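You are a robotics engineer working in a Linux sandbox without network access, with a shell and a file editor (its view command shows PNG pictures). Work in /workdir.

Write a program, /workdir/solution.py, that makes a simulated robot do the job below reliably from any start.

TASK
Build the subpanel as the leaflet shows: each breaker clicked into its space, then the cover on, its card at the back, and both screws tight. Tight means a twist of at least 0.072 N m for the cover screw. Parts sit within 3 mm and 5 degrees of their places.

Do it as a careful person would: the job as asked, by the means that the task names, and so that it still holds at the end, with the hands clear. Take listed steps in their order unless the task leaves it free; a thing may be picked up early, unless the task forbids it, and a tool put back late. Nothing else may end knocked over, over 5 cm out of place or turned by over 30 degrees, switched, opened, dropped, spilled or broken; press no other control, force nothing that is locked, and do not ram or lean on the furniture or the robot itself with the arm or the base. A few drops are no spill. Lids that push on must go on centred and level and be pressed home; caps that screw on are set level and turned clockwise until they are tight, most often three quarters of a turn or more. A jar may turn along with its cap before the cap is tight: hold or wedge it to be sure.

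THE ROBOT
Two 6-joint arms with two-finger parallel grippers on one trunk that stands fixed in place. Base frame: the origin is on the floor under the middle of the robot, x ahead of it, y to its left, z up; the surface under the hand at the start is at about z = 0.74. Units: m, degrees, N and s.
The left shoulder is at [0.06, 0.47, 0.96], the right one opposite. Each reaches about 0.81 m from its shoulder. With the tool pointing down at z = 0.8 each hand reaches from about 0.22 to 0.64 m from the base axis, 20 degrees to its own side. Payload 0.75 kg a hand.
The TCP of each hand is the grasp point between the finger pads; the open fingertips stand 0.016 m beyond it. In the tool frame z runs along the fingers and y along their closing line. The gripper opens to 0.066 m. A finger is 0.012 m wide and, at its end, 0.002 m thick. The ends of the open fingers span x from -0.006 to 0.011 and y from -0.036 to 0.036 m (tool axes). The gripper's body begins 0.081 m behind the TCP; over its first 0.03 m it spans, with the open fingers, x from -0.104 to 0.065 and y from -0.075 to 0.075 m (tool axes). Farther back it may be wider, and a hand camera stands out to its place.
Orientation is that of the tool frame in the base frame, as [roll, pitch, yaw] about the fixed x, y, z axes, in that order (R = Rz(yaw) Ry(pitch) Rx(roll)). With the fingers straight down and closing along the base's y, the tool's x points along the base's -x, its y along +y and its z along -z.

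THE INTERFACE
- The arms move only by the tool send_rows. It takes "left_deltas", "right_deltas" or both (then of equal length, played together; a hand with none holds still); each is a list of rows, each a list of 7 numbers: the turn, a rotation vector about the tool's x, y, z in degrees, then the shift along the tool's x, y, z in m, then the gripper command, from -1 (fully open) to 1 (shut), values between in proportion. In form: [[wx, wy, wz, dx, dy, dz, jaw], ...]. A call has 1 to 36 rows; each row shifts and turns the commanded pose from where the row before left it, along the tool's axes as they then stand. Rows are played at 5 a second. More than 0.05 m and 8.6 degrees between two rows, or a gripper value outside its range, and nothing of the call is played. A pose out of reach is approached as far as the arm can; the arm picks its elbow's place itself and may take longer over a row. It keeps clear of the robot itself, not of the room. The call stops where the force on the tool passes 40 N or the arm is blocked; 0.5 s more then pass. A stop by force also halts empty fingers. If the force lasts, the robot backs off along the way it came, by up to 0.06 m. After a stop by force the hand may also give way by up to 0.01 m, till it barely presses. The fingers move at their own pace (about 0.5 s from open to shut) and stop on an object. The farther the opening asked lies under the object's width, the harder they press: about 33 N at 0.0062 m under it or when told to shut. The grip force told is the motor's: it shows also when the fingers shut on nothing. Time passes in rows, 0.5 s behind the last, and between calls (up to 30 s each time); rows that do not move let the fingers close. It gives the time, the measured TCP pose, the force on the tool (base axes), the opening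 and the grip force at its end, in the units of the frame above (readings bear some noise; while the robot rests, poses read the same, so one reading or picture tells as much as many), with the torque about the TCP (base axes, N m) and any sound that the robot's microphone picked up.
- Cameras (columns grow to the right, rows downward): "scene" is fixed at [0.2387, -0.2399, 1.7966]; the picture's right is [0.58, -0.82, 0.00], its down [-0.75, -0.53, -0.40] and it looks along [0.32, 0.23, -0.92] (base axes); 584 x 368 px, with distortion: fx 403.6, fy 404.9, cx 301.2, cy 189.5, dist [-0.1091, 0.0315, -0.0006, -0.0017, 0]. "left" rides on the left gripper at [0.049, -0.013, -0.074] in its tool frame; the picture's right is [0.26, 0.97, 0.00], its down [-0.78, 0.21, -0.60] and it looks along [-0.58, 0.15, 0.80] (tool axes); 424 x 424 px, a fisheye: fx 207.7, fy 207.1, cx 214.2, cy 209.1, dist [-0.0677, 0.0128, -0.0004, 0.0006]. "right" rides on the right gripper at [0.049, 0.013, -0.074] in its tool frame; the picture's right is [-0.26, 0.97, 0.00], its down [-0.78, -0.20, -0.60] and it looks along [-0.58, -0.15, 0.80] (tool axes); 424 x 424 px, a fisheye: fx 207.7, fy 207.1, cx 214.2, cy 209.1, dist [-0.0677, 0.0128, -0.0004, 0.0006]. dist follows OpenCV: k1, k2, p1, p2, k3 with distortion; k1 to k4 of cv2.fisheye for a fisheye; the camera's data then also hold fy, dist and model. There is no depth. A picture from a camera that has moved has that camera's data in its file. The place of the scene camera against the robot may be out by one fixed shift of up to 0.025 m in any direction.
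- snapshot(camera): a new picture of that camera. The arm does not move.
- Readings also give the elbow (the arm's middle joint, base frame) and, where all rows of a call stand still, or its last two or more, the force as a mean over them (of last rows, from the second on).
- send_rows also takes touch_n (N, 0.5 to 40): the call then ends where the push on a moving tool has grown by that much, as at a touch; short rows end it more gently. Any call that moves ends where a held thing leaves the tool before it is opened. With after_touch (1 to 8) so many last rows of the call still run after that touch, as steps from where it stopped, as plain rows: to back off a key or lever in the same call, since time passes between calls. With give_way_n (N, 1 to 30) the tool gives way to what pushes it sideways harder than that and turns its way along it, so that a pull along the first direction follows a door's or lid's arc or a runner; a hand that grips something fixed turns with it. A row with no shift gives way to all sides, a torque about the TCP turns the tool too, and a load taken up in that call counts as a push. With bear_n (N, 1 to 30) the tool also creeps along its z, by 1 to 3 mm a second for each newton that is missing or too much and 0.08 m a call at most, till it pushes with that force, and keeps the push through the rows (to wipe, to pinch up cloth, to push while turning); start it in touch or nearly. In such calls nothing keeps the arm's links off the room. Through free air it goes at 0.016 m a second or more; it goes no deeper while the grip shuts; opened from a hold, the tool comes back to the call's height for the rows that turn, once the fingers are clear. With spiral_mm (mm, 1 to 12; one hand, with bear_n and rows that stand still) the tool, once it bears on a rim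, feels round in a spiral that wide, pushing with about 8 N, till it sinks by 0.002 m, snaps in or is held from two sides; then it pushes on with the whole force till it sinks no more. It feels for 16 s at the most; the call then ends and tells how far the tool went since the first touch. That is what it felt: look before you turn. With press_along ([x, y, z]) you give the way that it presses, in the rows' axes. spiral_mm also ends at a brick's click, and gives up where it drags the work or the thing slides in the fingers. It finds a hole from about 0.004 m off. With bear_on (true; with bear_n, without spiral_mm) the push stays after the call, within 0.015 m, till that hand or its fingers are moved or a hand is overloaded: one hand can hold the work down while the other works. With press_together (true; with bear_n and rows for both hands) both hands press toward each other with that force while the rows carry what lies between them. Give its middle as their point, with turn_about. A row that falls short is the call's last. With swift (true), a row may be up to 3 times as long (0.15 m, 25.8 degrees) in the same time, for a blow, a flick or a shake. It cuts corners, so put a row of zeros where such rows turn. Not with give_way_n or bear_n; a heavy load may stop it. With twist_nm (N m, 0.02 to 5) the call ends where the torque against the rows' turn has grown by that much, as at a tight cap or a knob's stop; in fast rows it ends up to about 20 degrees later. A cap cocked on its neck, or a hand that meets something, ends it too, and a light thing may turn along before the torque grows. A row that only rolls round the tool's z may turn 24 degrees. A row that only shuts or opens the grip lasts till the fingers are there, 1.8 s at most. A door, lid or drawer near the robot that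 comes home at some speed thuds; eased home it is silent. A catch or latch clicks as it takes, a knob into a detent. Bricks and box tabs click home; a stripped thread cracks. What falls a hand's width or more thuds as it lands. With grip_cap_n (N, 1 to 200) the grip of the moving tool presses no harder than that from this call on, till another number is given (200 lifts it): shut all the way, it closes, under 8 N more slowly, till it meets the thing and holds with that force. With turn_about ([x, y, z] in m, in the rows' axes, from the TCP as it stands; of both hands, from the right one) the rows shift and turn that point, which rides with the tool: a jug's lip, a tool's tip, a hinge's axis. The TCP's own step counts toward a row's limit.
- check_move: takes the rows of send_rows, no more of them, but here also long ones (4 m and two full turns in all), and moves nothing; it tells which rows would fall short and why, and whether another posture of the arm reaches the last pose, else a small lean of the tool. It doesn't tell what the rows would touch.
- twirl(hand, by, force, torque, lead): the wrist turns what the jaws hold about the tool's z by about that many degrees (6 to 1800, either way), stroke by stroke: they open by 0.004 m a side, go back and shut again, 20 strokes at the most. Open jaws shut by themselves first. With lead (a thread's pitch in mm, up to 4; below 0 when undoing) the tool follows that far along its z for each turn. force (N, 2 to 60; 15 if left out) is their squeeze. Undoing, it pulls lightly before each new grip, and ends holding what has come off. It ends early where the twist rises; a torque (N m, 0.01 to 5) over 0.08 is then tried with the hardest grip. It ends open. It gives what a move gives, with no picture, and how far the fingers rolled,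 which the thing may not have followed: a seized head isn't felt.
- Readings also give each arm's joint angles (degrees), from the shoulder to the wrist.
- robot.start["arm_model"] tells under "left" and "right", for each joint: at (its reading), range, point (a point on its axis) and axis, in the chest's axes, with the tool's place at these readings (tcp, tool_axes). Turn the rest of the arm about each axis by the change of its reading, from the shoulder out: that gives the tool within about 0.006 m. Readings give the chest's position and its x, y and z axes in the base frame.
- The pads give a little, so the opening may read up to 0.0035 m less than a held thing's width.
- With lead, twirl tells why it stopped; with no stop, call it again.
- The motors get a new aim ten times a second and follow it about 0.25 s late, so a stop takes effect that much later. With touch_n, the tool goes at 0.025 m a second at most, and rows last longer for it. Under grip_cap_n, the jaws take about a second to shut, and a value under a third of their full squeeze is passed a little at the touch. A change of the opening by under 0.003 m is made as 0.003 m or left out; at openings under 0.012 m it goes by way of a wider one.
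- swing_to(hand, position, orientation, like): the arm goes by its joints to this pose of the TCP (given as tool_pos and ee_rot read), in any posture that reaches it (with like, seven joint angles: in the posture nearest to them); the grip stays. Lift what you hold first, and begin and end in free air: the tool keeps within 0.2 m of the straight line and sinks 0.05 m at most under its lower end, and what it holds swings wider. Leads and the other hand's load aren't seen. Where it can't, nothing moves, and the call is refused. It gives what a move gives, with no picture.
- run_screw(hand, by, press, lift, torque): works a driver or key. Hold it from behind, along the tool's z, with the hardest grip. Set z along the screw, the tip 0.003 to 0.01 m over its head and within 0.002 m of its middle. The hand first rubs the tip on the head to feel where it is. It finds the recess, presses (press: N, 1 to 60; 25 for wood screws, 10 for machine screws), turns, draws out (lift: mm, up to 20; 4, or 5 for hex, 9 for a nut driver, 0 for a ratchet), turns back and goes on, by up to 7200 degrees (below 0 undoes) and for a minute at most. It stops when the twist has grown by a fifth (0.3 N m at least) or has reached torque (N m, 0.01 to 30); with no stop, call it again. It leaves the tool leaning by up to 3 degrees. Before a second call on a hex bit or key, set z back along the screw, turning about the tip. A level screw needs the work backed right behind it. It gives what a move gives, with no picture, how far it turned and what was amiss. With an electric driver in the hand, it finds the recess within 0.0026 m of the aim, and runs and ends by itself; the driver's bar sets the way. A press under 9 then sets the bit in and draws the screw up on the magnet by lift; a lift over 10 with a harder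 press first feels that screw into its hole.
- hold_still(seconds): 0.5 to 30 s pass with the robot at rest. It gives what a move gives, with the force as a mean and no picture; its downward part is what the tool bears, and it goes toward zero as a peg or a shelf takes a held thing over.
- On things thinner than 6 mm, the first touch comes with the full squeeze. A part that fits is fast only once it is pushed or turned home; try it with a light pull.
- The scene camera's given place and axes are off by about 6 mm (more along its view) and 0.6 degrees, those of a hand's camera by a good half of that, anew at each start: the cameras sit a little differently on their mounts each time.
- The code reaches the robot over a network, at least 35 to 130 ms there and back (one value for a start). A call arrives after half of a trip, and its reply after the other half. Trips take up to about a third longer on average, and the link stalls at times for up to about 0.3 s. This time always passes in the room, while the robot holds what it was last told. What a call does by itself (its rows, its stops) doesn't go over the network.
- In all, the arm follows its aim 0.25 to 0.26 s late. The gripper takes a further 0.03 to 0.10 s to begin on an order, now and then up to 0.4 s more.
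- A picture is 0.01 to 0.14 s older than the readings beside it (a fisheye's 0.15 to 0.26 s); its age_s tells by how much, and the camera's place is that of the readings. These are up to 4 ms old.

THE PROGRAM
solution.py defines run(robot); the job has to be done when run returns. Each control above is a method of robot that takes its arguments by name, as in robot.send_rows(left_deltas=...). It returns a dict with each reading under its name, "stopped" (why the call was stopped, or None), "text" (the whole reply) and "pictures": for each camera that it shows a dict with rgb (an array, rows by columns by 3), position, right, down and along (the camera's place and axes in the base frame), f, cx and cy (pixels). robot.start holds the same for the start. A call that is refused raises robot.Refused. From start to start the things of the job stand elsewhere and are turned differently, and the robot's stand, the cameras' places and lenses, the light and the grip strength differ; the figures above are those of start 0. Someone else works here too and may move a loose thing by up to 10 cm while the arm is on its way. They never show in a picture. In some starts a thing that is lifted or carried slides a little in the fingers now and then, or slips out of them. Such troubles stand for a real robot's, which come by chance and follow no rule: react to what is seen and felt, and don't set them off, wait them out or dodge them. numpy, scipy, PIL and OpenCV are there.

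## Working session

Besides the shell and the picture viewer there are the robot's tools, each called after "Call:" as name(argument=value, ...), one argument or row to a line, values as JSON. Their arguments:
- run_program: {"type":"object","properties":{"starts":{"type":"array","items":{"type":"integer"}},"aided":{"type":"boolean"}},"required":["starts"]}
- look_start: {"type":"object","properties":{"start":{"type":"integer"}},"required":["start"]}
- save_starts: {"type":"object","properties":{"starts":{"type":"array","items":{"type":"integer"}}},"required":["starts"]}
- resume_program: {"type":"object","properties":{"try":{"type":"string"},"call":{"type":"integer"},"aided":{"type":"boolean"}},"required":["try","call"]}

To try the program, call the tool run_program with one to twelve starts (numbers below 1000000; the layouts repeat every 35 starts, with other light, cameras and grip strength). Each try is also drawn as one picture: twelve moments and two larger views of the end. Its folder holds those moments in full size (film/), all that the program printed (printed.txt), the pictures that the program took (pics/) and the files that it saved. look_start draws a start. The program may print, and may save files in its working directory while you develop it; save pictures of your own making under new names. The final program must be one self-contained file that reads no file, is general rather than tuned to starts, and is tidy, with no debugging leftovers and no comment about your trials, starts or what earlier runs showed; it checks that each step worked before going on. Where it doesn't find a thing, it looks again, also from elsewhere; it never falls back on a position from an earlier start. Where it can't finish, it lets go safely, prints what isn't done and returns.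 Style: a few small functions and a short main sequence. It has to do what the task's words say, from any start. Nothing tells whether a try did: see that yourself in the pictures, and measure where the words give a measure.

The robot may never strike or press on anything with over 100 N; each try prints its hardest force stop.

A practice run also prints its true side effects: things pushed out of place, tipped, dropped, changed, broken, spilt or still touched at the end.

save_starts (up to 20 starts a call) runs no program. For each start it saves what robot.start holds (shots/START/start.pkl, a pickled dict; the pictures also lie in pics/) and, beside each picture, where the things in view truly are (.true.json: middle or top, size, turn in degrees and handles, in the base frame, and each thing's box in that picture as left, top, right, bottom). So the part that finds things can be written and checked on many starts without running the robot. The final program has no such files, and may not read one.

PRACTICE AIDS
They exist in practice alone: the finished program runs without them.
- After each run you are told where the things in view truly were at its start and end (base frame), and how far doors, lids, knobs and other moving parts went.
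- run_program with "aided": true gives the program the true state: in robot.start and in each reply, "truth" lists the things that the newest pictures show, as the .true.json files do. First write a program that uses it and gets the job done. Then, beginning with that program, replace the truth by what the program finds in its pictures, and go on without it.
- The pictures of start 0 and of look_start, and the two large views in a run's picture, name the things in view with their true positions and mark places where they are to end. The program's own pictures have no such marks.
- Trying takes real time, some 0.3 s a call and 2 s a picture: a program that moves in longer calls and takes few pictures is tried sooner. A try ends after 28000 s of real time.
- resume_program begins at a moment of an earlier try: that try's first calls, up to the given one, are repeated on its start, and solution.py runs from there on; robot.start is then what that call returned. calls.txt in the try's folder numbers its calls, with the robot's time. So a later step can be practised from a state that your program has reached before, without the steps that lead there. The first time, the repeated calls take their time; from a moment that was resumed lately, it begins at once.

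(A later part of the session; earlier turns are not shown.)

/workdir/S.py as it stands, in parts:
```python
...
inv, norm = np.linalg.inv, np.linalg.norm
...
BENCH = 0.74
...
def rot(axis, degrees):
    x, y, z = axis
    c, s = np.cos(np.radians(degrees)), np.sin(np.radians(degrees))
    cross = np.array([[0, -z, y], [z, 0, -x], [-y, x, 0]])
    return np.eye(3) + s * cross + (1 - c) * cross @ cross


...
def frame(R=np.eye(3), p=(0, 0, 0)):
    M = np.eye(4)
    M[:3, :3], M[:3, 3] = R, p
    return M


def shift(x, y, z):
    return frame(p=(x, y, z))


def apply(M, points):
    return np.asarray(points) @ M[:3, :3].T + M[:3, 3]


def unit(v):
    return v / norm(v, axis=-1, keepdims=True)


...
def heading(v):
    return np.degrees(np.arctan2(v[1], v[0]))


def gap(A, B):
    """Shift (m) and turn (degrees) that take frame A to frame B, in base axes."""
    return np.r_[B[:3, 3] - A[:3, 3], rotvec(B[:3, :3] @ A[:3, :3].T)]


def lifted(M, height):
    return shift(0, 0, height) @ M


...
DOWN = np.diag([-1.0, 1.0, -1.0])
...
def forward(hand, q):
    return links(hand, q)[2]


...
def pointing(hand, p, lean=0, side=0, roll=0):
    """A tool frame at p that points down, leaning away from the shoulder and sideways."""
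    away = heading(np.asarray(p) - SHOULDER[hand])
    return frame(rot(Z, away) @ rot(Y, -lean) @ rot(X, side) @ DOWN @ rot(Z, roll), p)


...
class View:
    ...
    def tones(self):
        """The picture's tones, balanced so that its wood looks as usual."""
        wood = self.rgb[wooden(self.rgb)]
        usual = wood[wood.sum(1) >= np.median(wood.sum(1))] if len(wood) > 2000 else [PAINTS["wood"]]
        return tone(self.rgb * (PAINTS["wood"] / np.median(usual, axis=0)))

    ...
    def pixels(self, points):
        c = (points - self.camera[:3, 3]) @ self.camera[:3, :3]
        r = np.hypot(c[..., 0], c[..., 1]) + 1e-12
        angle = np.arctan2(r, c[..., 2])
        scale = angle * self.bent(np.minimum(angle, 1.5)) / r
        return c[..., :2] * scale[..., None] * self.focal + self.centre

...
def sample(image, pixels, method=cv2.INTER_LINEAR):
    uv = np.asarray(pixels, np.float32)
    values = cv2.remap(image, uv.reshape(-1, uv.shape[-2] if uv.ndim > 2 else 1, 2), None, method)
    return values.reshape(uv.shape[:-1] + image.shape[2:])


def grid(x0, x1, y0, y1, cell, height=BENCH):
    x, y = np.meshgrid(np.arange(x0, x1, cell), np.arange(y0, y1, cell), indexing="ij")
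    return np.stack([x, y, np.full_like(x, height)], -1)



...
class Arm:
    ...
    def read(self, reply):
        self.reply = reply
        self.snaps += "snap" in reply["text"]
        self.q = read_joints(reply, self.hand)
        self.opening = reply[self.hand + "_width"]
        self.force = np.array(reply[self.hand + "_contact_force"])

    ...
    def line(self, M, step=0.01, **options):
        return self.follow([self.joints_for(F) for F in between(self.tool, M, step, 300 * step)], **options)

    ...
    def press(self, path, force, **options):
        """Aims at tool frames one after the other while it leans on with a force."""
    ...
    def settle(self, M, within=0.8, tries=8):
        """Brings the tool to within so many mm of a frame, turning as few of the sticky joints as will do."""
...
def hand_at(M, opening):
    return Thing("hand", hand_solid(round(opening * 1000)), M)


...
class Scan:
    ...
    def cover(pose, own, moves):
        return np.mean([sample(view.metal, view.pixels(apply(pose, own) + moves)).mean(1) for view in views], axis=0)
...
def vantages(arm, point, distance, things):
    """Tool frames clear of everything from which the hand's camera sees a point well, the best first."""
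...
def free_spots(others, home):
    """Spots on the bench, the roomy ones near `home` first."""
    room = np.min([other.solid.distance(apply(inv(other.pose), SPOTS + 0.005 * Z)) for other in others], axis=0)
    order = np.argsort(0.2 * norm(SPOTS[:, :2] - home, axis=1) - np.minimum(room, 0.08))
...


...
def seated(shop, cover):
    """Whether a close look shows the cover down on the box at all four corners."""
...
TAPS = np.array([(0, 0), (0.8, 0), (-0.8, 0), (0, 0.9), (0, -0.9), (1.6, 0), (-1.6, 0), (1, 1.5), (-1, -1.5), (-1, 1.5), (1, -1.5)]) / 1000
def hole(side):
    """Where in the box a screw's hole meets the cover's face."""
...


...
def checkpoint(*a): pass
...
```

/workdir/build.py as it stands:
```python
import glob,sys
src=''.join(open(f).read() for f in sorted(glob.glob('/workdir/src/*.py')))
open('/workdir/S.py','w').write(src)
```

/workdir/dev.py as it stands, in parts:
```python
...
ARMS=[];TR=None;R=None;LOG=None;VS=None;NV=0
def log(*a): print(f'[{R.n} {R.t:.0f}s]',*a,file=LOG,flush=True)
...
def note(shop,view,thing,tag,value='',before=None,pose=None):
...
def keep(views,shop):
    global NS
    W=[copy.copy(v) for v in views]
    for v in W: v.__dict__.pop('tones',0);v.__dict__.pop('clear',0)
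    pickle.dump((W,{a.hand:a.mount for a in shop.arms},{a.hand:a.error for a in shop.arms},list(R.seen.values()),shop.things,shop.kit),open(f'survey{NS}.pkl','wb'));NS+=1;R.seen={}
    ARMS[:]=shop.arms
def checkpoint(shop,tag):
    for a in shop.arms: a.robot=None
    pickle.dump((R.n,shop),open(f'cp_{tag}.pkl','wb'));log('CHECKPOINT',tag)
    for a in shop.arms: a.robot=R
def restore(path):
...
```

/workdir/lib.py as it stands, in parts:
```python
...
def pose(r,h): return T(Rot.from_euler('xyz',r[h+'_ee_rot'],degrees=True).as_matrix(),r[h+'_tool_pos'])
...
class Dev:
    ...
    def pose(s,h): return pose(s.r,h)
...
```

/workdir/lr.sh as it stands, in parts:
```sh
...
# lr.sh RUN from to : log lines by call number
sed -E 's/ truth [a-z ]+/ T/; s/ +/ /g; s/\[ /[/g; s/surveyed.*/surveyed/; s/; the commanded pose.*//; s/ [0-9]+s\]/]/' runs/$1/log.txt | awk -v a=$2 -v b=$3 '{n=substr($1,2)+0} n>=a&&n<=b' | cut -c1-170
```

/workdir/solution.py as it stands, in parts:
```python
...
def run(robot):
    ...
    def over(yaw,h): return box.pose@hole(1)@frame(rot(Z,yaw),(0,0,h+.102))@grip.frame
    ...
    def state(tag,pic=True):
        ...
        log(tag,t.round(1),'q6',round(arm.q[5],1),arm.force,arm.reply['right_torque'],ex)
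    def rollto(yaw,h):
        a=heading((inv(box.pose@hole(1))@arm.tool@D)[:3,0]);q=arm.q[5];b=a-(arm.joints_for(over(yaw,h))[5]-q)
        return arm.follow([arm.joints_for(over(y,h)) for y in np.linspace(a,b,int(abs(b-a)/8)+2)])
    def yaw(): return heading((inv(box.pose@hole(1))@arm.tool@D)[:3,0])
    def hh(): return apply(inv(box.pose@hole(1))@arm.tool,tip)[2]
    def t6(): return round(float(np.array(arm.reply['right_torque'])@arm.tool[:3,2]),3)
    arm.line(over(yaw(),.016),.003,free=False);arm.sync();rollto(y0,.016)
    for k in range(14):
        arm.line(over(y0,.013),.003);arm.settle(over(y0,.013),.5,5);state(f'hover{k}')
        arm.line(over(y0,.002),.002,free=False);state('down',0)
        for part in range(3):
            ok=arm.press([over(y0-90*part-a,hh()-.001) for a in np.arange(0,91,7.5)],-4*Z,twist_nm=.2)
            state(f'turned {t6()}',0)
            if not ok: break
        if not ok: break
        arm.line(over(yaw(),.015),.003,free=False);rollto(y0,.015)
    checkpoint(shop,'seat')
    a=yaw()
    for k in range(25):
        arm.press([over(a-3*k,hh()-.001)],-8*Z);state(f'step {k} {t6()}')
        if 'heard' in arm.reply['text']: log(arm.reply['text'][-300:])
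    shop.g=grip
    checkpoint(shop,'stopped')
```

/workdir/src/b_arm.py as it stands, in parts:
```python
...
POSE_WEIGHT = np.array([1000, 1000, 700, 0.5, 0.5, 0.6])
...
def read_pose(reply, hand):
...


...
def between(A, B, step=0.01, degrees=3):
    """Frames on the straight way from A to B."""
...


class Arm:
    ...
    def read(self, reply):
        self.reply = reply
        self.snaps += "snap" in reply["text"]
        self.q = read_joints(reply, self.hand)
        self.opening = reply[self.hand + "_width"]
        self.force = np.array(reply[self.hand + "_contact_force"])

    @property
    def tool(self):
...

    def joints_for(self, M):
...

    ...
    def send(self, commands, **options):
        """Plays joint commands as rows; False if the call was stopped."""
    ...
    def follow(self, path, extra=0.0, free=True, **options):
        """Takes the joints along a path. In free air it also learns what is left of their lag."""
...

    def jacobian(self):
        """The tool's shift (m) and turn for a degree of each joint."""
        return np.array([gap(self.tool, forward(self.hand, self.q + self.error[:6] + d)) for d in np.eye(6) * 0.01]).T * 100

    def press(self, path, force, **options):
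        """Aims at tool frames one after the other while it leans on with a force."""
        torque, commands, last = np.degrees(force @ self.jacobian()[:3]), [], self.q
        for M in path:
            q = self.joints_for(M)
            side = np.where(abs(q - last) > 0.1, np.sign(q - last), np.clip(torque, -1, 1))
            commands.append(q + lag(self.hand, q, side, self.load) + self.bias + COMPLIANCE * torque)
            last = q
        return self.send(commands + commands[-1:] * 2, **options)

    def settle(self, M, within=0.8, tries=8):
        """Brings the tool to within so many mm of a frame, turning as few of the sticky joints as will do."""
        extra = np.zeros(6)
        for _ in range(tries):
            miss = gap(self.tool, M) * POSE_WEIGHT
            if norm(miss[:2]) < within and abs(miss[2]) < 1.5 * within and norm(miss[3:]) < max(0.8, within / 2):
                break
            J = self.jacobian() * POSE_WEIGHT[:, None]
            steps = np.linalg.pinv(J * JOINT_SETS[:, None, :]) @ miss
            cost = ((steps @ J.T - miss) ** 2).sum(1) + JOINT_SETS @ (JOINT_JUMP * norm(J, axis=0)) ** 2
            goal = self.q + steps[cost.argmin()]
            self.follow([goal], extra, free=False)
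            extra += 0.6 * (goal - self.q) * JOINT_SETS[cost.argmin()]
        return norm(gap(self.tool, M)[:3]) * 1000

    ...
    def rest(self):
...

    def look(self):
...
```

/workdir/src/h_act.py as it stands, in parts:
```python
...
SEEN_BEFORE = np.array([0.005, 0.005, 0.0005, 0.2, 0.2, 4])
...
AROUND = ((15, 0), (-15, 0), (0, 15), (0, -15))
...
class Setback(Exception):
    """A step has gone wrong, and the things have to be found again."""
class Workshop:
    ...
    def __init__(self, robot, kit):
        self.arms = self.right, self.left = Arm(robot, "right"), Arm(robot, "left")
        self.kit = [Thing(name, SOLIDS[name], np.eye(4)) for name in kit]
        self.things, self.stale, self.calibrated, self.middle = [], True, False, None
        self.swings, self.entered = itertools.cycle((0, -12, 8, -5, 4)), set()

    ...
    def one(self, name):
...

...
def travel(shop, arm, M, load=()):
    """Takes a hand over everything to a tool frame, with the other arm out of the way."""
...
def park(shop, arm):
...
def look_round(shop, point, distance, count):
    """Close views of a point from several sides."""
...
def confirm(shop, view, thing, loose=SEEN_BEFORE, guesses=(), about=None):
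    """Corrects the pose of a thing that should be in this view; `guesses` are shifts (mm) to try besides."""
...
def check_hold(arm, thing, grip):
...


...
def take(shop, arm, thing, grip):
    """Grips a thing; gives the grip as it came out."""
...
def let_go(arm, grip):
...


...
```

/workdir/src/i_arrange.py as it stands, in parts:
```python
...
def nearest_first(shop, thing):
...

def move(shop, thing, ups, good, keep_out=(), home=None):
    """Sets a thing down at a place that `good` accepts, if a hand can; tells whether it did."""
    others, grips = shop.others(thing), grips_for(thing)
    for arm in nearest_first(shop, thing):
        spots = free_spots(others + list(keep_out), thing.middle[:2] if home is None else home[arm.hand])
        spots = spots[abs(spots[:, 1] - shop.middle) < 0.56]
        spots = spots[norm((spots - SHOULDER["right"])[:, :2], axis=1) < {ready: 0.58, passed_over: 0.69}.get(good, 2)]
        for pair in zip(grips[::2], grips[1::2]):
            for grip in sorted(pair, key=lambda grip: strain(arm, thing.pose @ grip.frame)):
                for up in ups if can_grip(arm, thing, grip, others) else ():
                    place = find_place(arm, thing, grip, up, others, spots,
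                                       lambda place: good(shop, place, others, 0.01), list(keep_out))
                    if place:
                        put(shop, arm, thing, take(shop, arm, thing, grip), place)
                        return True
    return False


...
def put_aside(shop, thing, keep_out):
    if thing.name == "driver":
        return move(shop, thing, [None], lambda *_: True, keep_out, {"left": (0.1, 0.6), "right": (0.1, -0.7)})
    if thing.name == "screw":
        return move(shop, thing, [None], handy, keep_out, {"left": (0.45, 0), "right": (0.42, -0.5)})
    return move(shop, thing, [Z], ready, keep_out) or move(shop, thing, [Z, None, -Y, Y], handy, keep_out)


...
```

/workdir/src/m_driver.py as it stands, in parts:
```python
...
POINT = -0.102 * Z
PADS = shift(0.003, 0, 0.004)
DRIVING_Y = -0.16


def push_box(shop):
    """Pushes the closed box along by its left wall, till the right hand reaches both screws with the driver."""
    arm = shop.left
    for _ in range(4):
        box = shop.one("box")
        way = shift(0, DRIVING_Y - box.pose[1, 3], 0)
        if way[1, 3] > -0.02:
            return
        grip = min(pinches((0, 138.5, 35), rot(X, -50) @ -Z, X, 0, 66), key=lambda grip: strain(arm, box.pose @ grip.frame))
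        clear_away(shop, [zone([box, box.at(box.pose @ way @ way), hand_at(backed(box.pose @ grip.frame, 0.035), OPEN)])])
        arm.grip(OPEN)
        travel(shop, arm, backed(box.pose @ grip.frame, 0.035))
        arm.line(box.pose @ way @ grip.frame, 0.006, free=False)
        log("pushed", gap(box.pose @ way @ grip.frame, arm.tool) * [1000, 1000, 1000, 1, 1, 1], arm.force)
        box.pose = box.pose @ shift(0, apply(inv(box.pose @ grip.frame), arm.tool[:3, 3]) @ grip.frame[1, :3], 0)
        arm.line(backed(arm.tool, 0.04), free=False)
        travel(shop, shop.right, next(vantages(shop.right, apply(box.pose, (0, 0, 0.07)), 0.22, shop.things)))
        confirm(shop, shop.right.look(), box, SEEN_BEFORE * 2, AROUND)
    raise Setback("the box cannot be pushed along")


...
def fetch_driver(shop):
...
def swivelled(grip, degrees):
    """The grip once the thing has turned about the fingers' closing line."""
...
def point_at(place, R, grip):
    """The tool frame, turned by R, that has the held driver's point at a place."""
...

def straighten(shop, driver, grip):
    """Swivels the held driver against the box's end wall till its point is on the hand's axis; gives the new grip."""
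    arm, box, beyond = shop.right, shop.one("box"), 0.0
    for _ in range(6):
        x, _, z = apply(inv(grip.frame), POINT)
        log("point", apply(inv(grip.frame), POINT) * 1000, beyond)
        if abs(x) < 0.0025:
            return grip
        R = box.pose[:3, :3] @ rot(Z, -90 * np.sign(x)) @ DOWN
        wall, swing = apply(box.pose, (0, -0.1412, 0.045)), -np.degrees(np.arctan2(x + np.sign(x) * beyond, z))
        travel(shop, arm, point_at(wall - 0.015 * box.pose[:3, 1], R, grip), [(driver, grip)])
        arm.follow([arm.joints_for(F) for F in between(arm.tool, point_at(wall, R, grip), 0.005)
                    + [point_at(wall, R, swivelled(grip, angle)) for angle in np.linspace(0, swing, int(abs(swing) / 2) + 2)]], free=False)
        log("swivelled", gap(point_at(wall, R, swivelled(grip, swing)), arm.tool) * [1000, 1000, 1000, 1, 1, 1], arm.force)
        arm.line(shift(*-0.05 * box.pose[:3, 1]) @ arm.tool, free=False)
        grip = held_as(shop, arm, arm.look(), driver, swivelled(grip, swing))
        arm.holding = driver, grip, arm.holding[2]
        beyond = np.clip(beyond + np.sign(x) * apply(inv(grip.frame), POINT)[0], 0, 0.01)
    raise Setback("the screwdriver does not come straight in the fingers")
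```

```bash
cd /workdir; python3 - <<'E'
s=open('solution.py').read()
a=s.index("    for k in range(14):");b=s.index("    shop.g=grip")
s=s[:a]+'''    hard=0
    for k in range(11):
        arm.line(over(y0,.013),.003);arm.settle(over(y0,.013),.5,5);state(f'hover{k}')
        arm.line(over(y0,.000),.002,free=False);a=0;T=[]
        while a<270 and hard<20:
            step=5 if hard else 30
            arm.press([over(y0-x,hh()-.001) for x in np.arange(a,a+step+1,5)[1:]],-5*Z);a+=step
            T.append((a,t6(),round(float(hh())*1000,1)))
            if 'heard' in arm.reply['text']: log(a,arm.reply['text'][-200:])
            if t6()>.12 or hard: hard+=1
        log(*[f'{a}:{t:.2f}/{h}' for a,t,h in T])
        if hard>=20: break
        arm.line(over(yaw(),.015),.003,free=False);rollto(y0,.015)
        if not hard: checkpoint(shop,f'k{k}')
'''+s[b:]
open('solution.py','w').write(s)
E
```

```text
(no output)
```

Call:
resume_program(
  try="038_start10",
  call=895,
  aided=true,
)

```text
start 10: the program ran to its end; ended at 2138 s after 200 calls; force stops 0; side effects: none; picture: runs/040_start10/film.png
truly, at the start (base frame, m): panel cover middle [0.653, 0.235, 0.756], turned -93.0 degrees; double breaker middle [0.657, -0.304, 0.765], turned -128.0 degrees; single breaker middle [0.495, 0.086, 0.752], turned 102.0 degrees; single breaker middle [0.535, -0.326, 0.752], turned 114.0 degrees; single breaker middle [0.385, 0.149, 0.752], turned 20.0 degrees; single breaker middle [0.389, -0.309, 0.752], turned 24.0 degrees; single breaker middle [0.462, 0.334, 0.752], turned 73.0 degrees; single breaker middle [0.397, -0.52, 0.752], turned -75.0 degrees; cover screw middle [0.476, -0.471, 0.743], turned -149.0 degrees; cover screw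 middle [0.568, -0.511, 0.743], turned -7.0 degrees; panel screwdriver middle [0.398, -0.133, 0.755], turned -106.0 degrees; subpanel box middle [0.57, -0.1, 0.777], turned -90.0 degrees
truly, at the end (base frame, m): panel cover middle [0.318, -0.149, 0.821], turned -94.0 degrees; double breaker middle [0.323, -0.074, 0.794], turned -94.0 degrees; single breaker middle [0.312, -0.238, 0.794], turned -94.0 degrees; single breaker middle [0.319, -0.137, 0.794], turned -94.0 degrees; single breaker middle [0.317, -0.162, 0.794], turned -94.0 degrees; single breaker middle [0.315, -0.188, 0.794], turned -94.0 degrees; single breaker middle [0.314, -0.213, 0.794], turned -94.0 degrees; single breaker middle [0.32, -0.112, 0.794], turned -94.0 degrees; cover screw middle [0.31, -0.271, 0.814], turned 7.0 degrees; cover screw middle [0.326, -0.028, 0.809], turned 163.0 degrees; panel screwdriver middle [0.47, 0.014, 0.752], turned -33.0 degrees; subpanel box middle [0.318, -0.15, 0.777], turned -94.0 degrees
calls 200 t 2138 cpu 3
```

```bash
cd /workdir; sed -E 's/\(\[0.3[0-9]+, -0.0[0-9]+, /(/; s/ +/ /g' runs/040_start10/log.txt | cut -c1-420 | tail -n +2
```

```text
[10 1711s] hover0 [-1.4 -1.3 12.7] q6 -142.3 [-0.4 -1. -3.2] [0.12, -0.04, 0.03] [(0.813], -141.0)]
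[20 1734s] 30:-0.01/6.8 60:0.02/6.7 90:-0.02/6.8 120:-0.01/6.8 150:0.01/5.6 180:0.02/5.4 210:0.03/5.4 240:0.03/5.3 270:0.01/5.4
[23 1745s] CHECKPOINT k0
[27 1749s] hover1 [-0.1 -0.2 12.6] q6 -142.1 [ 4.9 6.4 -0.6] [0.16, -0.03, -0.01] [(0.812], 19.0)]
[37 1772s] 30:-0.00/5.1 60:-0.04/5.2 90:-0.02/5.3 120:0.01/5.0 150:0.01/4.7 180:0.05/5.1 210:-0.00/4.9 240:0.00/4.5 270:-0.01/4.5
[40 1782s] CHECKPOINT k1
[47 1790s] hover2 [-0.3 -0.9 13.9] q6 -142.2 [2.3 6.5 0.4] [-0.02, 0.06, 0.0] [(0.812], 114.0)]
[57 1813s] 30:-0.02/4.6 60:-0.01/4.8 90:0.01/4.4 120:0.01/4.5 150:0.01/4.3 180:-0.02/4.0 210:0.03/4.2 240:-0.01/3.7 270:0.02/4.1
[60 1824s] CHECKPOINT k2
[67 1832s] hover3 [-0.5 -0.3 11.2] q6 -142.5 [-1.9 -1.3 -0.3] [0.14, -0.05, 0.0] [(0.811], -155.0)]
[77 1854s] 30:-0.06/4.0 60:-0.03/3.7 90:0.03/3.9 120:0.01/3.6 150:-0.01/3.6 180:0.03/3.4 210:0.03/3.3 240:-0.02/3.5 270:0.01/3.3
[80 1865s] CHECKPOINT k3
[83 1868s] hover4 [ 0.3 0.1 13.3] q6 -142.2 [ 6.4 11.4 2. ] [-0.14, 0.13, -0.01] [(0.811], -65.0)]
[93 1890s] 30:-0.02/3.4 60:0.04/3.3 90:0.02/3.5 120:0.01/2.9 150:0.02/2.8 180:0.02/3.0 210:0.02/2.6 240:-0.03/2.7 270:-0.06/2.7
[96 1901s] CHECKPOINT k4
[98 1903s] hover5 [-0. 0. 13.8] q6 -142.2 [ 3.9 8.4 -0.3] [-0.1, 0.07, -0.03] [(0.81], 25.0)]
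[108 1926s] 30:0.01/2.6 60:0.02/2.5 90:0.02/2.7 120:0.03/2.3 150:-0.01/2.3 180:0.01/2.0 210:0.01/2.0 240:-0.01/2.0 270:0.02/2.0
[111 1936s] CHECKPOINT k5
[114 1939s] hover6 [ 0.6 0.2 12.8] q6 -142.2 [ 5.7 10.5 2.2] [-0.08, 0.11, -0.02] [(0.809], 115.0)]
[124 1962s] 30:-0.06/3.0 60:-0.01/3.1 90:0.00/2.3 120:0.04/2.0 150:0.01/1.6 180:0.03/1.7 210:0.02/1.6 240:0.03/1.7 270:-0.11/1.7
[127 1973s] CHECKPOINT k6
[131 1977s] hover7 [-0.1 0.1 12.7] q6 -142.3 [ 4.9 10.1 0.7] [-0.08, 0.07, -0.04] [(0.809], -65.0)]
[139 1995s] !! send_rows stopped in row 4 (right hand): the held thing left the tool; the commanded pose is now the measured one
[141 2000s] 30:-0.31/1.8 60:-0.52/1.6 90:-0.85/1.4 120:-1.06/1.6 150:-1.01/1.4 180:-0.17/1.2 210:0.01/-3.7 240:0.01/1.3 270:-0.01/2.1
[144 2011s] CHECKPOINT k7
[151 2019s] hover8 [ 0.8 0.7 13. ] q6 -142.4 [ 2.1 4.1 -1.2] [0.13, 0.01, 0.05] []
[161 2042s] 30:0.02/1.6 60:-0.03/-0.8 90:-0.02/-2.7 120:0.00/-4.9 150:0.01/-7.4 180:0.02/-9.5 210:0.00/-11.9 240:-0.02/-12.8 270:-0.03/-16.2
[164 2054s] CHECKPOINT k8
[171 2061s] hover9 [ 2.1 3.2 18.2] q6 -142.4 [ 0.7 0.3 -2.6] [-0.04, 0.0, 0.06] []
[181 2085s] 30:0.01/-2.7 60:-0.03/-6.4 90:0.02/-11.4 120:0.02/-16.7 150:-0.04/-22.0 180:-0.00/-27.7 210:-0.01/-33.4 240:-0.03/-36.8 270:-0.04/-42.9
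[184 2098s] CHECKPOINT k9
[187 2101s] hover10 [ 0.2 -0.1 12.1] q6 -142.3 [ 4.5 10.9 2.5] [-0.13, 0.09, -0.03] []
[197 2124s] 30:-0.01/-3.2 60:0.03/-9.0 90:0.03/-13.9 120:-0.02/-18.5 150:-0.01/-23.5 180:-0.02/-29.5 210:0.03/-35.2 240:-0.03/-39.8 270:0.01/-46.8
[200 2138s] CHECKPOINT k10
[200 2138s] CHECKPOINT stopped
```

```bash
cd /workdir
python3 - <<'E'
s=open('src/b_arm.py').read()
s=s.replace('''    def jacobian(self):
        """The tool's shift (m) and turn for a degree of each joint."""
        return np.array([gap(self.tool, forward(self.hand, self.q + self.error[:6] + d)) for d in np.eye(6) * 0.01]).T * 100
''','''    def jacobian(self, point=np.eye(4)):
        """The shift (m) and turn of a point on the tool for a degree of each joint."""
        moved = [forward(self.hand, self.q + self.error[:6] + step) for step in np.eye(6) * 0.01]
        return np.array([gap(self.tool @ point, M @ point) for M in moved]).T * 100
''')
s=s.replace("def press(self, path, force, **options):","def press(self, path, force):").replace("        return self.send(commands + commands[-1:] * 2, **options)\n","        return self.send(commands + commands[-1:] * 2)\n")
s=s.replace("def settle(self, M, within=0.8, tries=8):","def settle(self, M, within=0.8, tries=8, point=np.eye(4)):").replace("miss = gap(self.tool, M) * POSE_WEIGHT","miss = gap(self.tool @ point, M @ point) * POSE_WEIGHT").replace("J = self.jacobian() * POSE_WEIGHT","J = self.jacobian(point) * POSE_WEIGHT")
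s=s.replace('''        self.force = np.array(reply[self.hand + "_contact_force"])
''','''        self.force = np.array(reply[self.hand + "_contact_force"])
        self.twist = -read_pose(reply, self.hand)[:3, 2] @ reply[self.hand + "_torque"]
''')
open('src/b_arm.py','w').write(s)
s=open('src/i_arrange.py').read()
s=s.replace('''    for arm in nearest_first(shop, thing):
        spots = free_spots(''','''    for arm in shop.arms if thing.name in ("driver", "screw") else nearest_first(shop, thing):
        spots = free_spots(''')
s=s.replace('''        return move(shop, thing, [None], lambda *_: True, keep_out, {"left": (0.1, 0.6), "right": (0.1, -0.7)})
''','''        return any(move(shop, thing, [None], good, keep_out, {"left": (0.1, 0.6), "right": (0.15, -0.7)})
                   for good in (driver_grip, handy))
''')
open('src/i_arrange.py','w').write(s)
s=open('src/h_act.py').read()
s=s.replace("self.swings, self.entered = itertools.cycle((0, -12, 8, -5, 4)), set()","self.swings, self.entered, self.tight = itertools.cycle((0, -12, 8, -5, 4)), set(), set()")
open('src/h_act.py','w').write(s)
s=open('src/m_driver.py').read()
s=s.replace("PADS = shift(0.003, 0, 0.004)\nDRIVING_Y = -0.16\n","PADS = shift(0.005, 0, 0.004)\nDRIVING_Y = -0.185\nSTROKE = 270\nTIGHT = 0.24\n")
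s=s.replace("if way[1, 3] > -0.02:","if way[1, 3] > -0.025:")
s=s[:s.index("def straighten(")]+'''def straighten(shop, driver, grip):
    """Swivels the held driver against the box's end wall till its point is on the hand's axis; gives the new grip."""
    arm, box, (x, _, z) = shop.right, shop.one("box"), apply(inv(grip.frame), POINT)
    R, wall = box.pose[:3, :3] @ rot(Z, -90 * np.sign(x)) @ DOWN, apply(box.pose, (0, -0.141, 0.045))
    grips = [swivelled(grip, angle) for angle in np.linspace(0, -heading((z, x)), int(abs(x) / 0.005) + 2)]
    travel(shop, arm, point_at(wall - 0.025 * box.pose[:3, 1], R, grip), [(driver, grip)])
    check_hold(arm, driver, grip)
    path = between(arm.tool, point_at(wall, R, grip), 0.005) + [point_at(wall, R, grip) for grip in grips]
    arm.follow([arm.joints_for(M) for M in path], free=False)
    arm.line(shift(*-0.04 * box.pose[:3, 1]) @ arm.tool, free=False)
    return grips[-1]


def black_point(view, guess):
    """Where, level with a guess, the driver's black point shows against the bench."""
    places = guess + grid(-0.025, 0.025, -0.025, 0.025, 0.0004, 0).reshape(-1, 3)
    side, light = unit(np.cross(Z, guess - view.camera[:3, 3])), view.tones[..., 0].copy()

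    def shade(across, heights):
        offsets = [(a * side + z * Z) / 1000 for a, z in itertools.product(across, heights)]
        return sample(light, view.pixels(places[:, None] + offsets)).mean(1)
    contrast = np.min([shade([0], (-5, -7)), shade([5], (0, 4)), shade([-5], (0, 4))], axis=0) - shade((-1, 0, 1), (1, 3, 5))
    near = norm(places - places[contrast.argmax()], axis=1) < 0.005
    return np.average(places[near], axis=0, weights=np.maximum(contrast[near] - 0.7 * contrast.max(), 1e-9))


def find_point(shop, driver, grip):
    """The grip on the driver, from the circle that the left camera sees its point run as the wrist rolls."""
    arm, length = shop.right, apply(inv(grip.frame), POINT)[2]
    for x, y in ((0.16, 0.03), (0.17, -0.01), (0.15, 0.06)):
        spot = apply(shop.one("box").pose, (x, y, 0.035))
        shown = [pointing("right", spot + length * Z, roll=roll) for roll in (135, 45, -45, -135)]
        travel(shop, arm, shown[0], [(driver, grip)])
        around = shop.things + [hand_at(M, arm.opening) for M in shown]
        driver.pose, arm.parked = arm.tool @ inv(grip.frame), True
        travel(shop, shop.left, next(vantages(shop.left, spot + 0.02 * Z, 0.15, around)))
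        shop.left.rest()
        turns, offsets = [], []
        for M in shown:
            arm.line(M, 0.027)
            arm.rest()
            check_hold(arm, driver, grip)
            axis, view = apply(arm.tool, length * Z), shop.left.look()
            turns += list(np.c_[arm.tool[:2, :2], np.eye(2)])
            offsets += list((black_point(view, axis) - axis)[:2])
            driver.pose = arm.tool @ inv(grip.frame)
            note(shop, view, driver, "side")
        circle = np.linalg.lstsq(turns, offsets, rcond=None)[0]
        log("circle", circle * 1000, (turns @ circle - offsets) * 1000)
        if abs(turns @ circle - offsets).max() < 0.002 and norm(circle[2:]) < 0.012:
            point = np.r_[circle[:2], length]
            R = Rotation.align_vectors([PADS[:3, 3] - point], [Z])[0].as_matrix()
            return grip._replace(frame=shift(*POINT) @ inv(frame(R, point)))
    raise Setback("the screwdriver's point is not seen")


class Driving:
    """The held driver upright over a screw's hole; heights are its point's over the cover."""

    def __init__(self, shop, driver, grip, side):
        self.arm, self.driver, self.grip = shop.right, driver, grip
        self.point, self.place = inv(grip.frame) @ shift(*POINT), shop.one("box").pose @ hole(side)
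        self.first = min(range(0, 360, 3), key=lambda yaw: abs(self.arm.joints_for(self.over(yaw, 0.02))[5] + STROKE / 2))
        travel(shop, self.arm, self.over(self.first, 0.035), [(driver, grip)])
        driver.pose = self.arm.tool @ inv(grip.frame)
        confirm(shop, self.arm.look(), shop.one("box"))
        self.place = shop.one("box").pose @ hole(side)
        self.place = lifted(self.place, self.feel_cover())

    def over(self, yaw, height, offset=(0, 0)):
        return self.place @ frame(rot(Z, yaw), (*offset, height)) @ inv(self.point)

    @property
    def height(self):
        return (self.arm.tool @ self.point)[2, 3] - self.place[2, 3]

    def feel_cover(self):
        """The height at which the point meets the cover beside the screw."""
        self.arm.line(self.over(self.first, 0.025, (0.02, 0)), 0.004)
        for aim in np.arange(0.009, -0.02, -0.003):
            self.arm.line(self.over(self.first, aim, (0.02, 0)), 0.002, free=False)
            log("  feel", aim, self.height, self.arm.force)
            if self.height > aim + 0.0045:
                break
        face = self.height
        self.arm.line(self.over(self.first, face + 0.018, (0.02, 0)), 0.003, free=False)
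        return face

    def turn(self, yaw, by, offset):
        """Turns the driver clockwise while it bears on the screw."""
        steps = np.linspace(yaw, yaw - by, int(abs(by) / 7.6) + 2)[1:]
        self.arm.press([self.over(step, self.height - 0.001, offset) for step in steps], -5 * Z)
        check_hold(self.arm, self.driver, self.grip)
        return yaw - by

    def stroke(self, offset, expected):
        """Sets the point in, turns and draws it out; gives the height at which it ended and whether the screw got tight."""
        arm, yaw, hover = self.arm, self.first, self.over(self.first, expected + 0.007, offset)
        arm.line(hover, 0.004)
        arm.settle(hover, 0.6, 4, self.point)
        a, T = gap(hover @ self.point, arm.tool @ self.point)[:3] * 1000, []
        arm.line(self.over(yaw, expected - 0.005, offset), 0.002, free=False)
        twists = [0.0, 0.0]
        while yaw > self.first - STROKE - 25 * (twists[-1] > 0.08) and min(twists[-2:]) < TIGHT - 0.04 and twists[-1] < 2 * TIGHT:
            yaw = self.turn(yaw, 30 if twists[-1] < 0.08 else 5, offset)
            twists.append(arm.twist)
            T.append(f"{self.first - yaw}:{arm.twist:.2f}/{self.height * 1000:.1f}")
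        height = self.height
        for _ in range(4):
            yaw = self.turn(yaw, -2.5, offset) if arm.twist > 0.09 else yaw
        log("stroke", np.multiply(offset, 1000), a.round(1), *T, "unwound", yaw - self.first, round(arm.twist, 2))
        arm.line(self.over(yaw, 0.016, offset), 0.003, free=False)
        arm.follow([arm.joints_for(self.over(step, 0.016, offset)) for step in np.linspace(yaw, self.first, 36)])
        return height, min(twists[-2:]) > TIGHT - 0.04


def drive_screw(shop, driver, grip, side):
    """Runs a screw down stroke by stroke, aiming a little aside whenever the point has not sunk with it."""
    work, expected, misses = Driving(shop, driver, grip, side), 0.0066, 0
    for _ in range(22):
        height, tight = work.stroke(1.5 * TAPS[misses], expected)
        if tight:
            return True
        if max(0.0004, expected - 0.0045) < height < expected:
            expected = min(expected, height + 0.0009) - 0.0003
        else:
            misses += 1
        if misses == 6:
            break
    return False


def lay_down(shop, driver, grip, taken):
    """Sets the driver's point on the bench and swivels it down to the grip in which it was taken."""
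    arm, (_, first_grip, origin) = shop.right, taken
    M, side = origin.pose @ first_grip.frame, np.sign(apply(inv(first_grip.frame), POINT)[0])
    spot = apply(origin.pose, POINT) * [1, 1, 0] + BENCH * Z
    path = [point_at(spot, M[:3, :3], swivelled(grip, side * angle)) for angle in range(-6, 90, 2)]
    path = [F for F in path if F[2, 3] > M[2, 3] + 0.001]
    travel(shop, arm, lifted(path[0], 0.02), [(driver, grip)])
    check_hold(arm, driver, grip)
    arm.follow([arm.joints_for(F) for F in between(arm.tool, path[0], 0.005) + path], free=False)
    log("laid", gap(path[-1], arm.tool) * [1000, 1000, 1000, 1, 1, 1], arm.force)
    let_go(arm, first_grip)
    driver.pose = origin.pose
    confirm(shop, arm.look(), driver, 2 * SEEN_BEFORE, AROUND)


def tighten_screws(shop):
    if len(shop.tight) == 2:
        return
    push_box(shop)
    driver, grip = fetch_driver(shop)
    take(shop, shop.right, driver, grip)
    try:
        grip = straighten(shop, driver, grip)
        for side in (1, -1) * 3:
            if side not in shop.tight:
                grip = find_point(shop, driver, grip)
                if abs(apply(inv(grip.frame), POINT)[0]) > 0.012:
                    grip = straighten(shop, driver, grip)
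                elif drive_screw(shop, driver, grip, side):
                    shop.tight.add(side)
    finally:
        check_hold(shop.right, driver, grip)
        lay_down(shop, driver, grip, shop.right.holding)
    if len(shop.tight) < 2:
        raise Setback("a screw does not get tight")
'''
s=s.replace("TIGHT - 0.04","TIGHT").replace("TIGHT = 0.24","TIGHT = 0.22").replace(" and twists[-1] < 2 * TIGHT","")
open('src/m_driver.py','w').write(s)
s=open('dev.py').read()
s=s.replace("    ARMS[:]=shop.arms\n    return shop","    ARMS[:]=shop.arms\n    for k,v in dict(tight=set()).items(): shop.__dict__.setdefault(k,v)\n    for a in shop.arms: a.read(a.reply)\n    return shop")
open('dev.py','w').write(s)
E
python3 build.py
cat > solution.py <<'E'
import sys; sys.path.insert(0,'/workdir')
from dev import *
import dev,os
@guarded
def run(robot):
    shop=restore('035_start'+os.getcwd().split('start')[-1]+'/cp_in1')
    tighten_screws(shop)
    checkpoint(shop,'tight')
    for a in shop.arms: park(shop,a)
    for v in look_round(shop,shop.one('box').middle,.2,2): note(shop,v,shop.one('box'),'end')
E
```

```text
(no output)
```

Call:
resume_program(
  try="035_start9",
  call=1097,
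  aided=true,
)

```text
start 9: the program ran to its end; ended at 2949 s after 355 calls; force stops 0; side effects: sub driver is still touched; picture: runs/041_start9/film.png
truly, at the start (base frame, m): panel cover middle [0.72, 0.277, 0.756], turned 103.0 degrees; double breaker middle [0.613, -0.316, 0.765], turned 175.0 degrees; single breaker middle [0.465, 0.123, 0.752], turned 179.0 degrees; single breaker middle [0.307, -0.146, 0.752], turned 20.0 degrees; single breaker middle [0.552, 0.222, 0.782], turned -81.0 degrees; single breaker middle [0.317, -0.344, 0.752], turned 9.0 degrees; single breaker middle [0.357, 0.271, 0.752], turned 122.0 degrees; single breaker middle [0.364, -0.507, 0.752], turned -15.0 degrees; cover screw middle [0.503, -0.297, 0.743], turned -96.0 degrees; panel screwdriver middle [0.403, -0.065, 0.755], turned -94.0 degrees; subpanel box middle [0.57, -0.1, 0.777], turned -90.0 degrees
truly, at the end (base frame, m): panel cover middle [0.319, -0.173, 0.821], turned -93.0 degrees; double breaker middle [0.322, -0.097, 0.794], turned -93.0 degrees; single breaker middle [0.313, -0.262, 0.794], turned -93.0 degrees; single breaker middle [0.319, -0.16, 0.794], turned -93.0 degrees; single breaker middle [0.317, -0.186, 0.794], turned -93.0 degrees; single breaker middle [0.32, -0.135, 0.794], turned -93.0 degrees; single breaker middle [0.315, -0.236, 0.794], turned -93.0 degrees; single breaker middle [0.316, -0.211, 0.794], turned -93.0 degrees; cover screw middle [0.324, -0.051, 0.813], turned -90.0 degrees; cover screw middle [0.312, -0.295, 0.813], turned -173.0 degrees; panel screwdriver middle [0.311, -0.287, 0.918], turned 100.0 degrees; subpanel box middle [0.318, -0.173, 0.777], turned -93.0 degrees; cover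 screw holder middle [0.6, -0.43, 0.749], turned -90.0 degrees
EXC Setback('the driver is not in the fingers')
calls 355 t 2949 cpu 8
```

```bash
cd /workdir; sed -E 's/ truth [a-z ]+/ T/; s/ +/ /g' runs/041_start9/log.txt | cut -c1-300
```

```text
[4 2205s] pushed [12.9662 11.2889 -7.1164 1.2027 -1.2101 0.9765] [ 0.7 19.8 3.5]
[8 2218s] confirm box 0.648 [0.8 1.4 0.5 0. 0.3 1. ] v0 T[ -0.1 -1.7 -11.5] tilt 0
[11 2228s] confirm driver 0.3418 [-1.1 -0.8 0.1 0.1 0. 1.1] v1 T[-2.5 -1.9 0.2] tilt 0
[19 2238s] taken driver 0.0325 [-0.7 0.3 -0.8 -0.1 -0.1 -0. ]
[28 2270s] side driver v2 T[ 1.5 5.3 -3.1] tilt 85
[31 2274s] side driver v3 T[-6.9 -0.3 -3.2] tilt 85
[34 2279s] side driver v4 T[-1.1 -9. -2.6] tilt 85
[37 2284s] side driver v5 T[ 7. -3.3 -2.2] tilt 85
[37 2284s] circle [8.3672 0.3601 0.0258 2.0895] [ 0.3224 -0.042 -0.1293 -0.1134 -0.0252 -0.0796 -0.168 0.2349]
[38 2287s] !! send_rows stopped in row 13 (left hand): the arm was blocked; the commanded pose is now the measured one
[40 2290s] confirm box 0.5367 [ 1.1 -0. -0.2 0.1 -0.3 0.3] v6 T[ -0.9 -1.6 -11.3] tilt 0
[42 2297s] feel 0.009 0.014418787148586576 [-0.6 0.1 1.9]
[58 2325s] stroke [0. 0.] [2.1 0.3 0.9] 30:-0.01/-1.3 60:-0.01/-5.9 90:0.02/-6.7 120:0.03/-6.5 150:0.03/-6.7 180:-0.01/-6.5 210:0.01/-6.8 240:0.03/-8.7 270:-0.02/-8.7 unwound -270 -0.02
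[76 2362s] stroke [1.2 0. ] [ 0.8 1.2 -0.9] 30:0.02/-2.0 60:0.04/-8.2 90:0.06/-11.6 120:0.02/-11.7 150:0.05/-11.5 180:0.01/-11.7 210:0.01/-11.8 240:0.01/-11.8 270:0.03/-12.7 unwound -270 0.03
[93 2397s] stroke [-1.2 0. ] [ 0.2 -0.2 1.2] 30:0.01/-5.5 60:0.01/-10.2 90:-0.01/-9.9 120:0.03/-10.0 150:0.01/-9.8 180:0.02/-9.7 210:-0.01/-9.8 240:-0.04/-9.9 270:0.03/-10.2 unwound -270 0.03
[111 2434s] stroke [0. 1.35] [0.4 0.6 1.1] 30:0.02/-5.0 60:0.02/-11.2 90:0.04/-13.5 120:-0.02/-13.6 150:0.01/-13.7 180:0.00/-13.7 210:-0.02/-13.8 240:-0.02/-13.7 270:-0.01/-13.8 unwound -270 -0.01
[129 2470s] stroke [ 0. -1.35] [0.3 0.3 1.1] 30:-0.00/-8.2 60:0.03/-15.9 90:0.02/-19.8 120:-0.02/-19.8 150:0.02/-19.9 180:-0.01/-20.0 210:-0.04/-20.1 240:-0.02/-22.3 270:-0.00/-22.4 unwound -270 -0.0
[147 2507s] stroke [2.4 0. ] [ 1. 0.4 -0.9] 30:0.02/-4.9 60:0.02/-12.0 90:-0.00/-19.6 120:0.02/-24.1 150:0.03/-24.3 180:0.01/-24.2 210:-0.02/-24.1 240:-0.00/-24.1 270:0.04/-24.2 unwound -270 0.04
[161 2552s] side driver v7 T[ 1.5 -0.6 10.3] tilt 84
[164 2557s] side driver v8 T[-2. -0.6 9.5] tilt 85
[167 2562s] side driver v9 T[-1.3 -3.3 9.6] tilt 85
[170 2566s] side driver v10 T[ 1.7 -3. 10.1] tilt 85
[170 2566s] circle [ 7.6599 3.0371 -0.8684 -12.9727] [ 0.1839 -0.7043 -0.2443 0.1361 -0.3265 -0.0747 0.3869 0.643 ]
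[178 2594s] side driver v11 T[ 1.4 -0.6 10.6] tilt 84
[181 2599s] side driver v12 T[-1.4 -0.1 10.4] tilt 85
[184 2604s] side driver v13 T[-1.1 -3.2 9.8] tilt 85
[187 2608s] side driver v14 T[ 1.6 -3.9 10.1] tilt 85
[187 2608s] circle [ 7.7749 3.0961 6.0935 -12.4676] [ 0.324 -0.0137 -0.0745 -0.2802 -0.2202 0.0299 -0.0294 0.264 ]
[195 2635s] side driver v15 T[ 0.9 -0.9 13.4] tilt 85
[198 2640s] side driver v16 T[-1.9 -1.1 14. ] tilt 85
[201 2645s] side driver v17 T[ 0. -3.6 13.3] tilt 84
[204 2649s] side driver v18 T[ 1.2 -2.4 13.4] tilt 85
[204 2649s] circle [ 7.4613 1.0047 0.0621 -8.3907] [ 0.26 -0.3669 -0.1729 0.1565 -0.0379 -0.2444 -0.0492 0.4548]
[207 2661s] confirm box 0.6215 [-1. 1. -0.3 -0.2 -0. -0.2] v19 T[ 0.1 -2.8 -11.1] tilt 0
[209 2666s] feel 0.009 0.008338588075009534 [0.5 0.2 1.8]
[210 2668s] feel 0.005999999999999999 0.007851981734437574 [4.6 3.6 1.3]
[211 2669s] feel 0.002999999999999999 0.0026305717368466652 [1.3 1.3 1.3]
[212 2671s] feel -1.734723475976807e-18 0.0003560896212776443 [0.6 0. 1.2]
[213 2672s] feel -0.003000000000000001 -0.003268456045813717 [0.2 0.4 1.6]
[214 2673s] feel -0.006 -0.004120217517344926 [5.3 3.8 0.1]
[215 2675s] feel -0.009000000000000003 -0.008825510375683132 [0.9 0. 1.9]
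[216 2676s] feel -0.012000000000000002 -0.013044728030148334 [0.8 0.7 1.7]
[217 2678s] feel -0.015000000000000001 -0.013419800703159734 [3.7 3.4 0.7]
[218 2679s] feel -0.018000000000000002 -0.013582215946368659 [-0.7 0.3 16.4]
[234 2707s] stroke [0. 0.] [-0.4 1. 0.2] 30:0.01/8.4 60:0.05/8.4 90:-0.01/8.2 120:0.04/8.1 150:0.05/8.2 180:0.00/8.1 210:0.01/7.9 240:0.00/8.1 270:0.02/8.2 unwound -270 0.02
[252 2742s] stroke [1.2 0. ] [ 0.1 1.9 -1.7] 30:0.04/7.4 60:0.01/7.3 90:-0.02/7.3 120:-0.01/7.1 150:-0.01/7.2 180:0.06/6.8 210:0.02/7.1 240:0.03/6.9 270:-0.00/6.7 unwound -270 -0.0
[269 2775s] stroke [-1.2 0. ] [ 0.4 0.4 -0.6] 30:0.03/6.3 60:0.04/6.4 90:0.04/6.3 120:0.06/6.1 150:0.05/6.1 180:0.02/5.9 210:0.03/5.9 240:0.03/5.9 270:0.05/5.5 unwound -270 0.05
[286 2809s] stroke [-1.2 0. ] [-0.2 0.1 -0.2] 30:0.00/4.8 60:0.02/4.5 90:-0.00/4.6 120:-0.02/4.5 150:0.00/4.7 180:0.01/4.4 210:0.04/4.0 240:0.03/4.0 270:0.04/1.9 unwound -270 0.04
[303 2844s] stroke [-1.2 0. ] [-0.5 0. -0.1] 30:0.01/2.9 60:0.03/2.9 90:0.00/2.8 120:-0.04/2.7 150:0.06/2.4 180:0.02/2.3 210:0.02/2.0 240:0.06/1.8 270:0.00/1.4 unwound -270 0.0
[320 2878s] stroke [-1.2 0. ] [-0.3 0.4 -0.8] 30:0.01/-10.5 60:0.03/-10.6 90:0.04/-10.8 120:-0.03/-10.9 150:-0.02/-11.0 180:0.01/-11.1 210:0.02/-11.3 240:0.00/-11.5 270:0.02/-11.6 unwound -270 0.02
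[339 2916s] stroke [0. 1.35] [-0.2 0.1 -1.9] 30:0.09/-9.3 35:-0.00/-10.8 65:0.06/-11.8 95:0.06/-11.8 125:0.02/-11.8 155:0.02/-12.0 185:0.04/-12.1 215:0.03/-12.4 245:0.05/-12.4 275:-0.01/-12.7 unwound -275 -0.01
[355 2949s] Traceback (most recent call last):
 File "/workdir/S.py", line 2033, in tighten_screws
 elif drive_screw(shop, driver, grip, side):
 ~~~~~~~~~~~^^^^^^^^^^^^^^^^^^^^^^^^^^
 File "/workdir/S.py", line 1992, in drive_screw
 height, tight = work.stroke(1.5 * TAPS[misses], expected)
 ~~~~~~~~~~~^^^^^^^^^^^^^^^^^^^^^^^^^^^^^^
 File "/workdir/S.py", line 1976, in stroke
 yaw = self.turn(yaw, 30 if twists[-1] < 0.08 else 5, offset)
 File "/workdir/S.py", line 1964, in turn
 check_hold(self.arm, self.driver, self.grip)
 ~~~~~~~~~~^^^^^^^^^^^^^^^^^^^^^^^^^^^^^^^^^^
 File "/workdir/S.py", line 1248, in check_hold
 raise Setback(f"the {thing.name} is not in the fingers")
S.Setback: the driver is not in the fingers

During handling of the above exception, another exception occurred:

Traceback (most recent call last):
 File "/workdir/dev.py", line 60, in run
 try: f(begin(robot))
 ~^^^^^^^^^^^^^^
 File "solution.py", line 7, in run
 tighten_screws(shop)
 ~~~~~~~~~~~~~~^^^^^^
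 File "/workdir/S.py", line 2036, in tighten_screws
 check_hold(shop.right, driver, grip)
 ~~~~~~~~~~^^^^^^^^^^^^^^^^^^^^^^^^^^
 File "/workdir/S.py", line 1248, in check_hold
 raise Setback(f"the {thing.name} is not in the fingers")
S.Setback: the driver is not in the fingers
```

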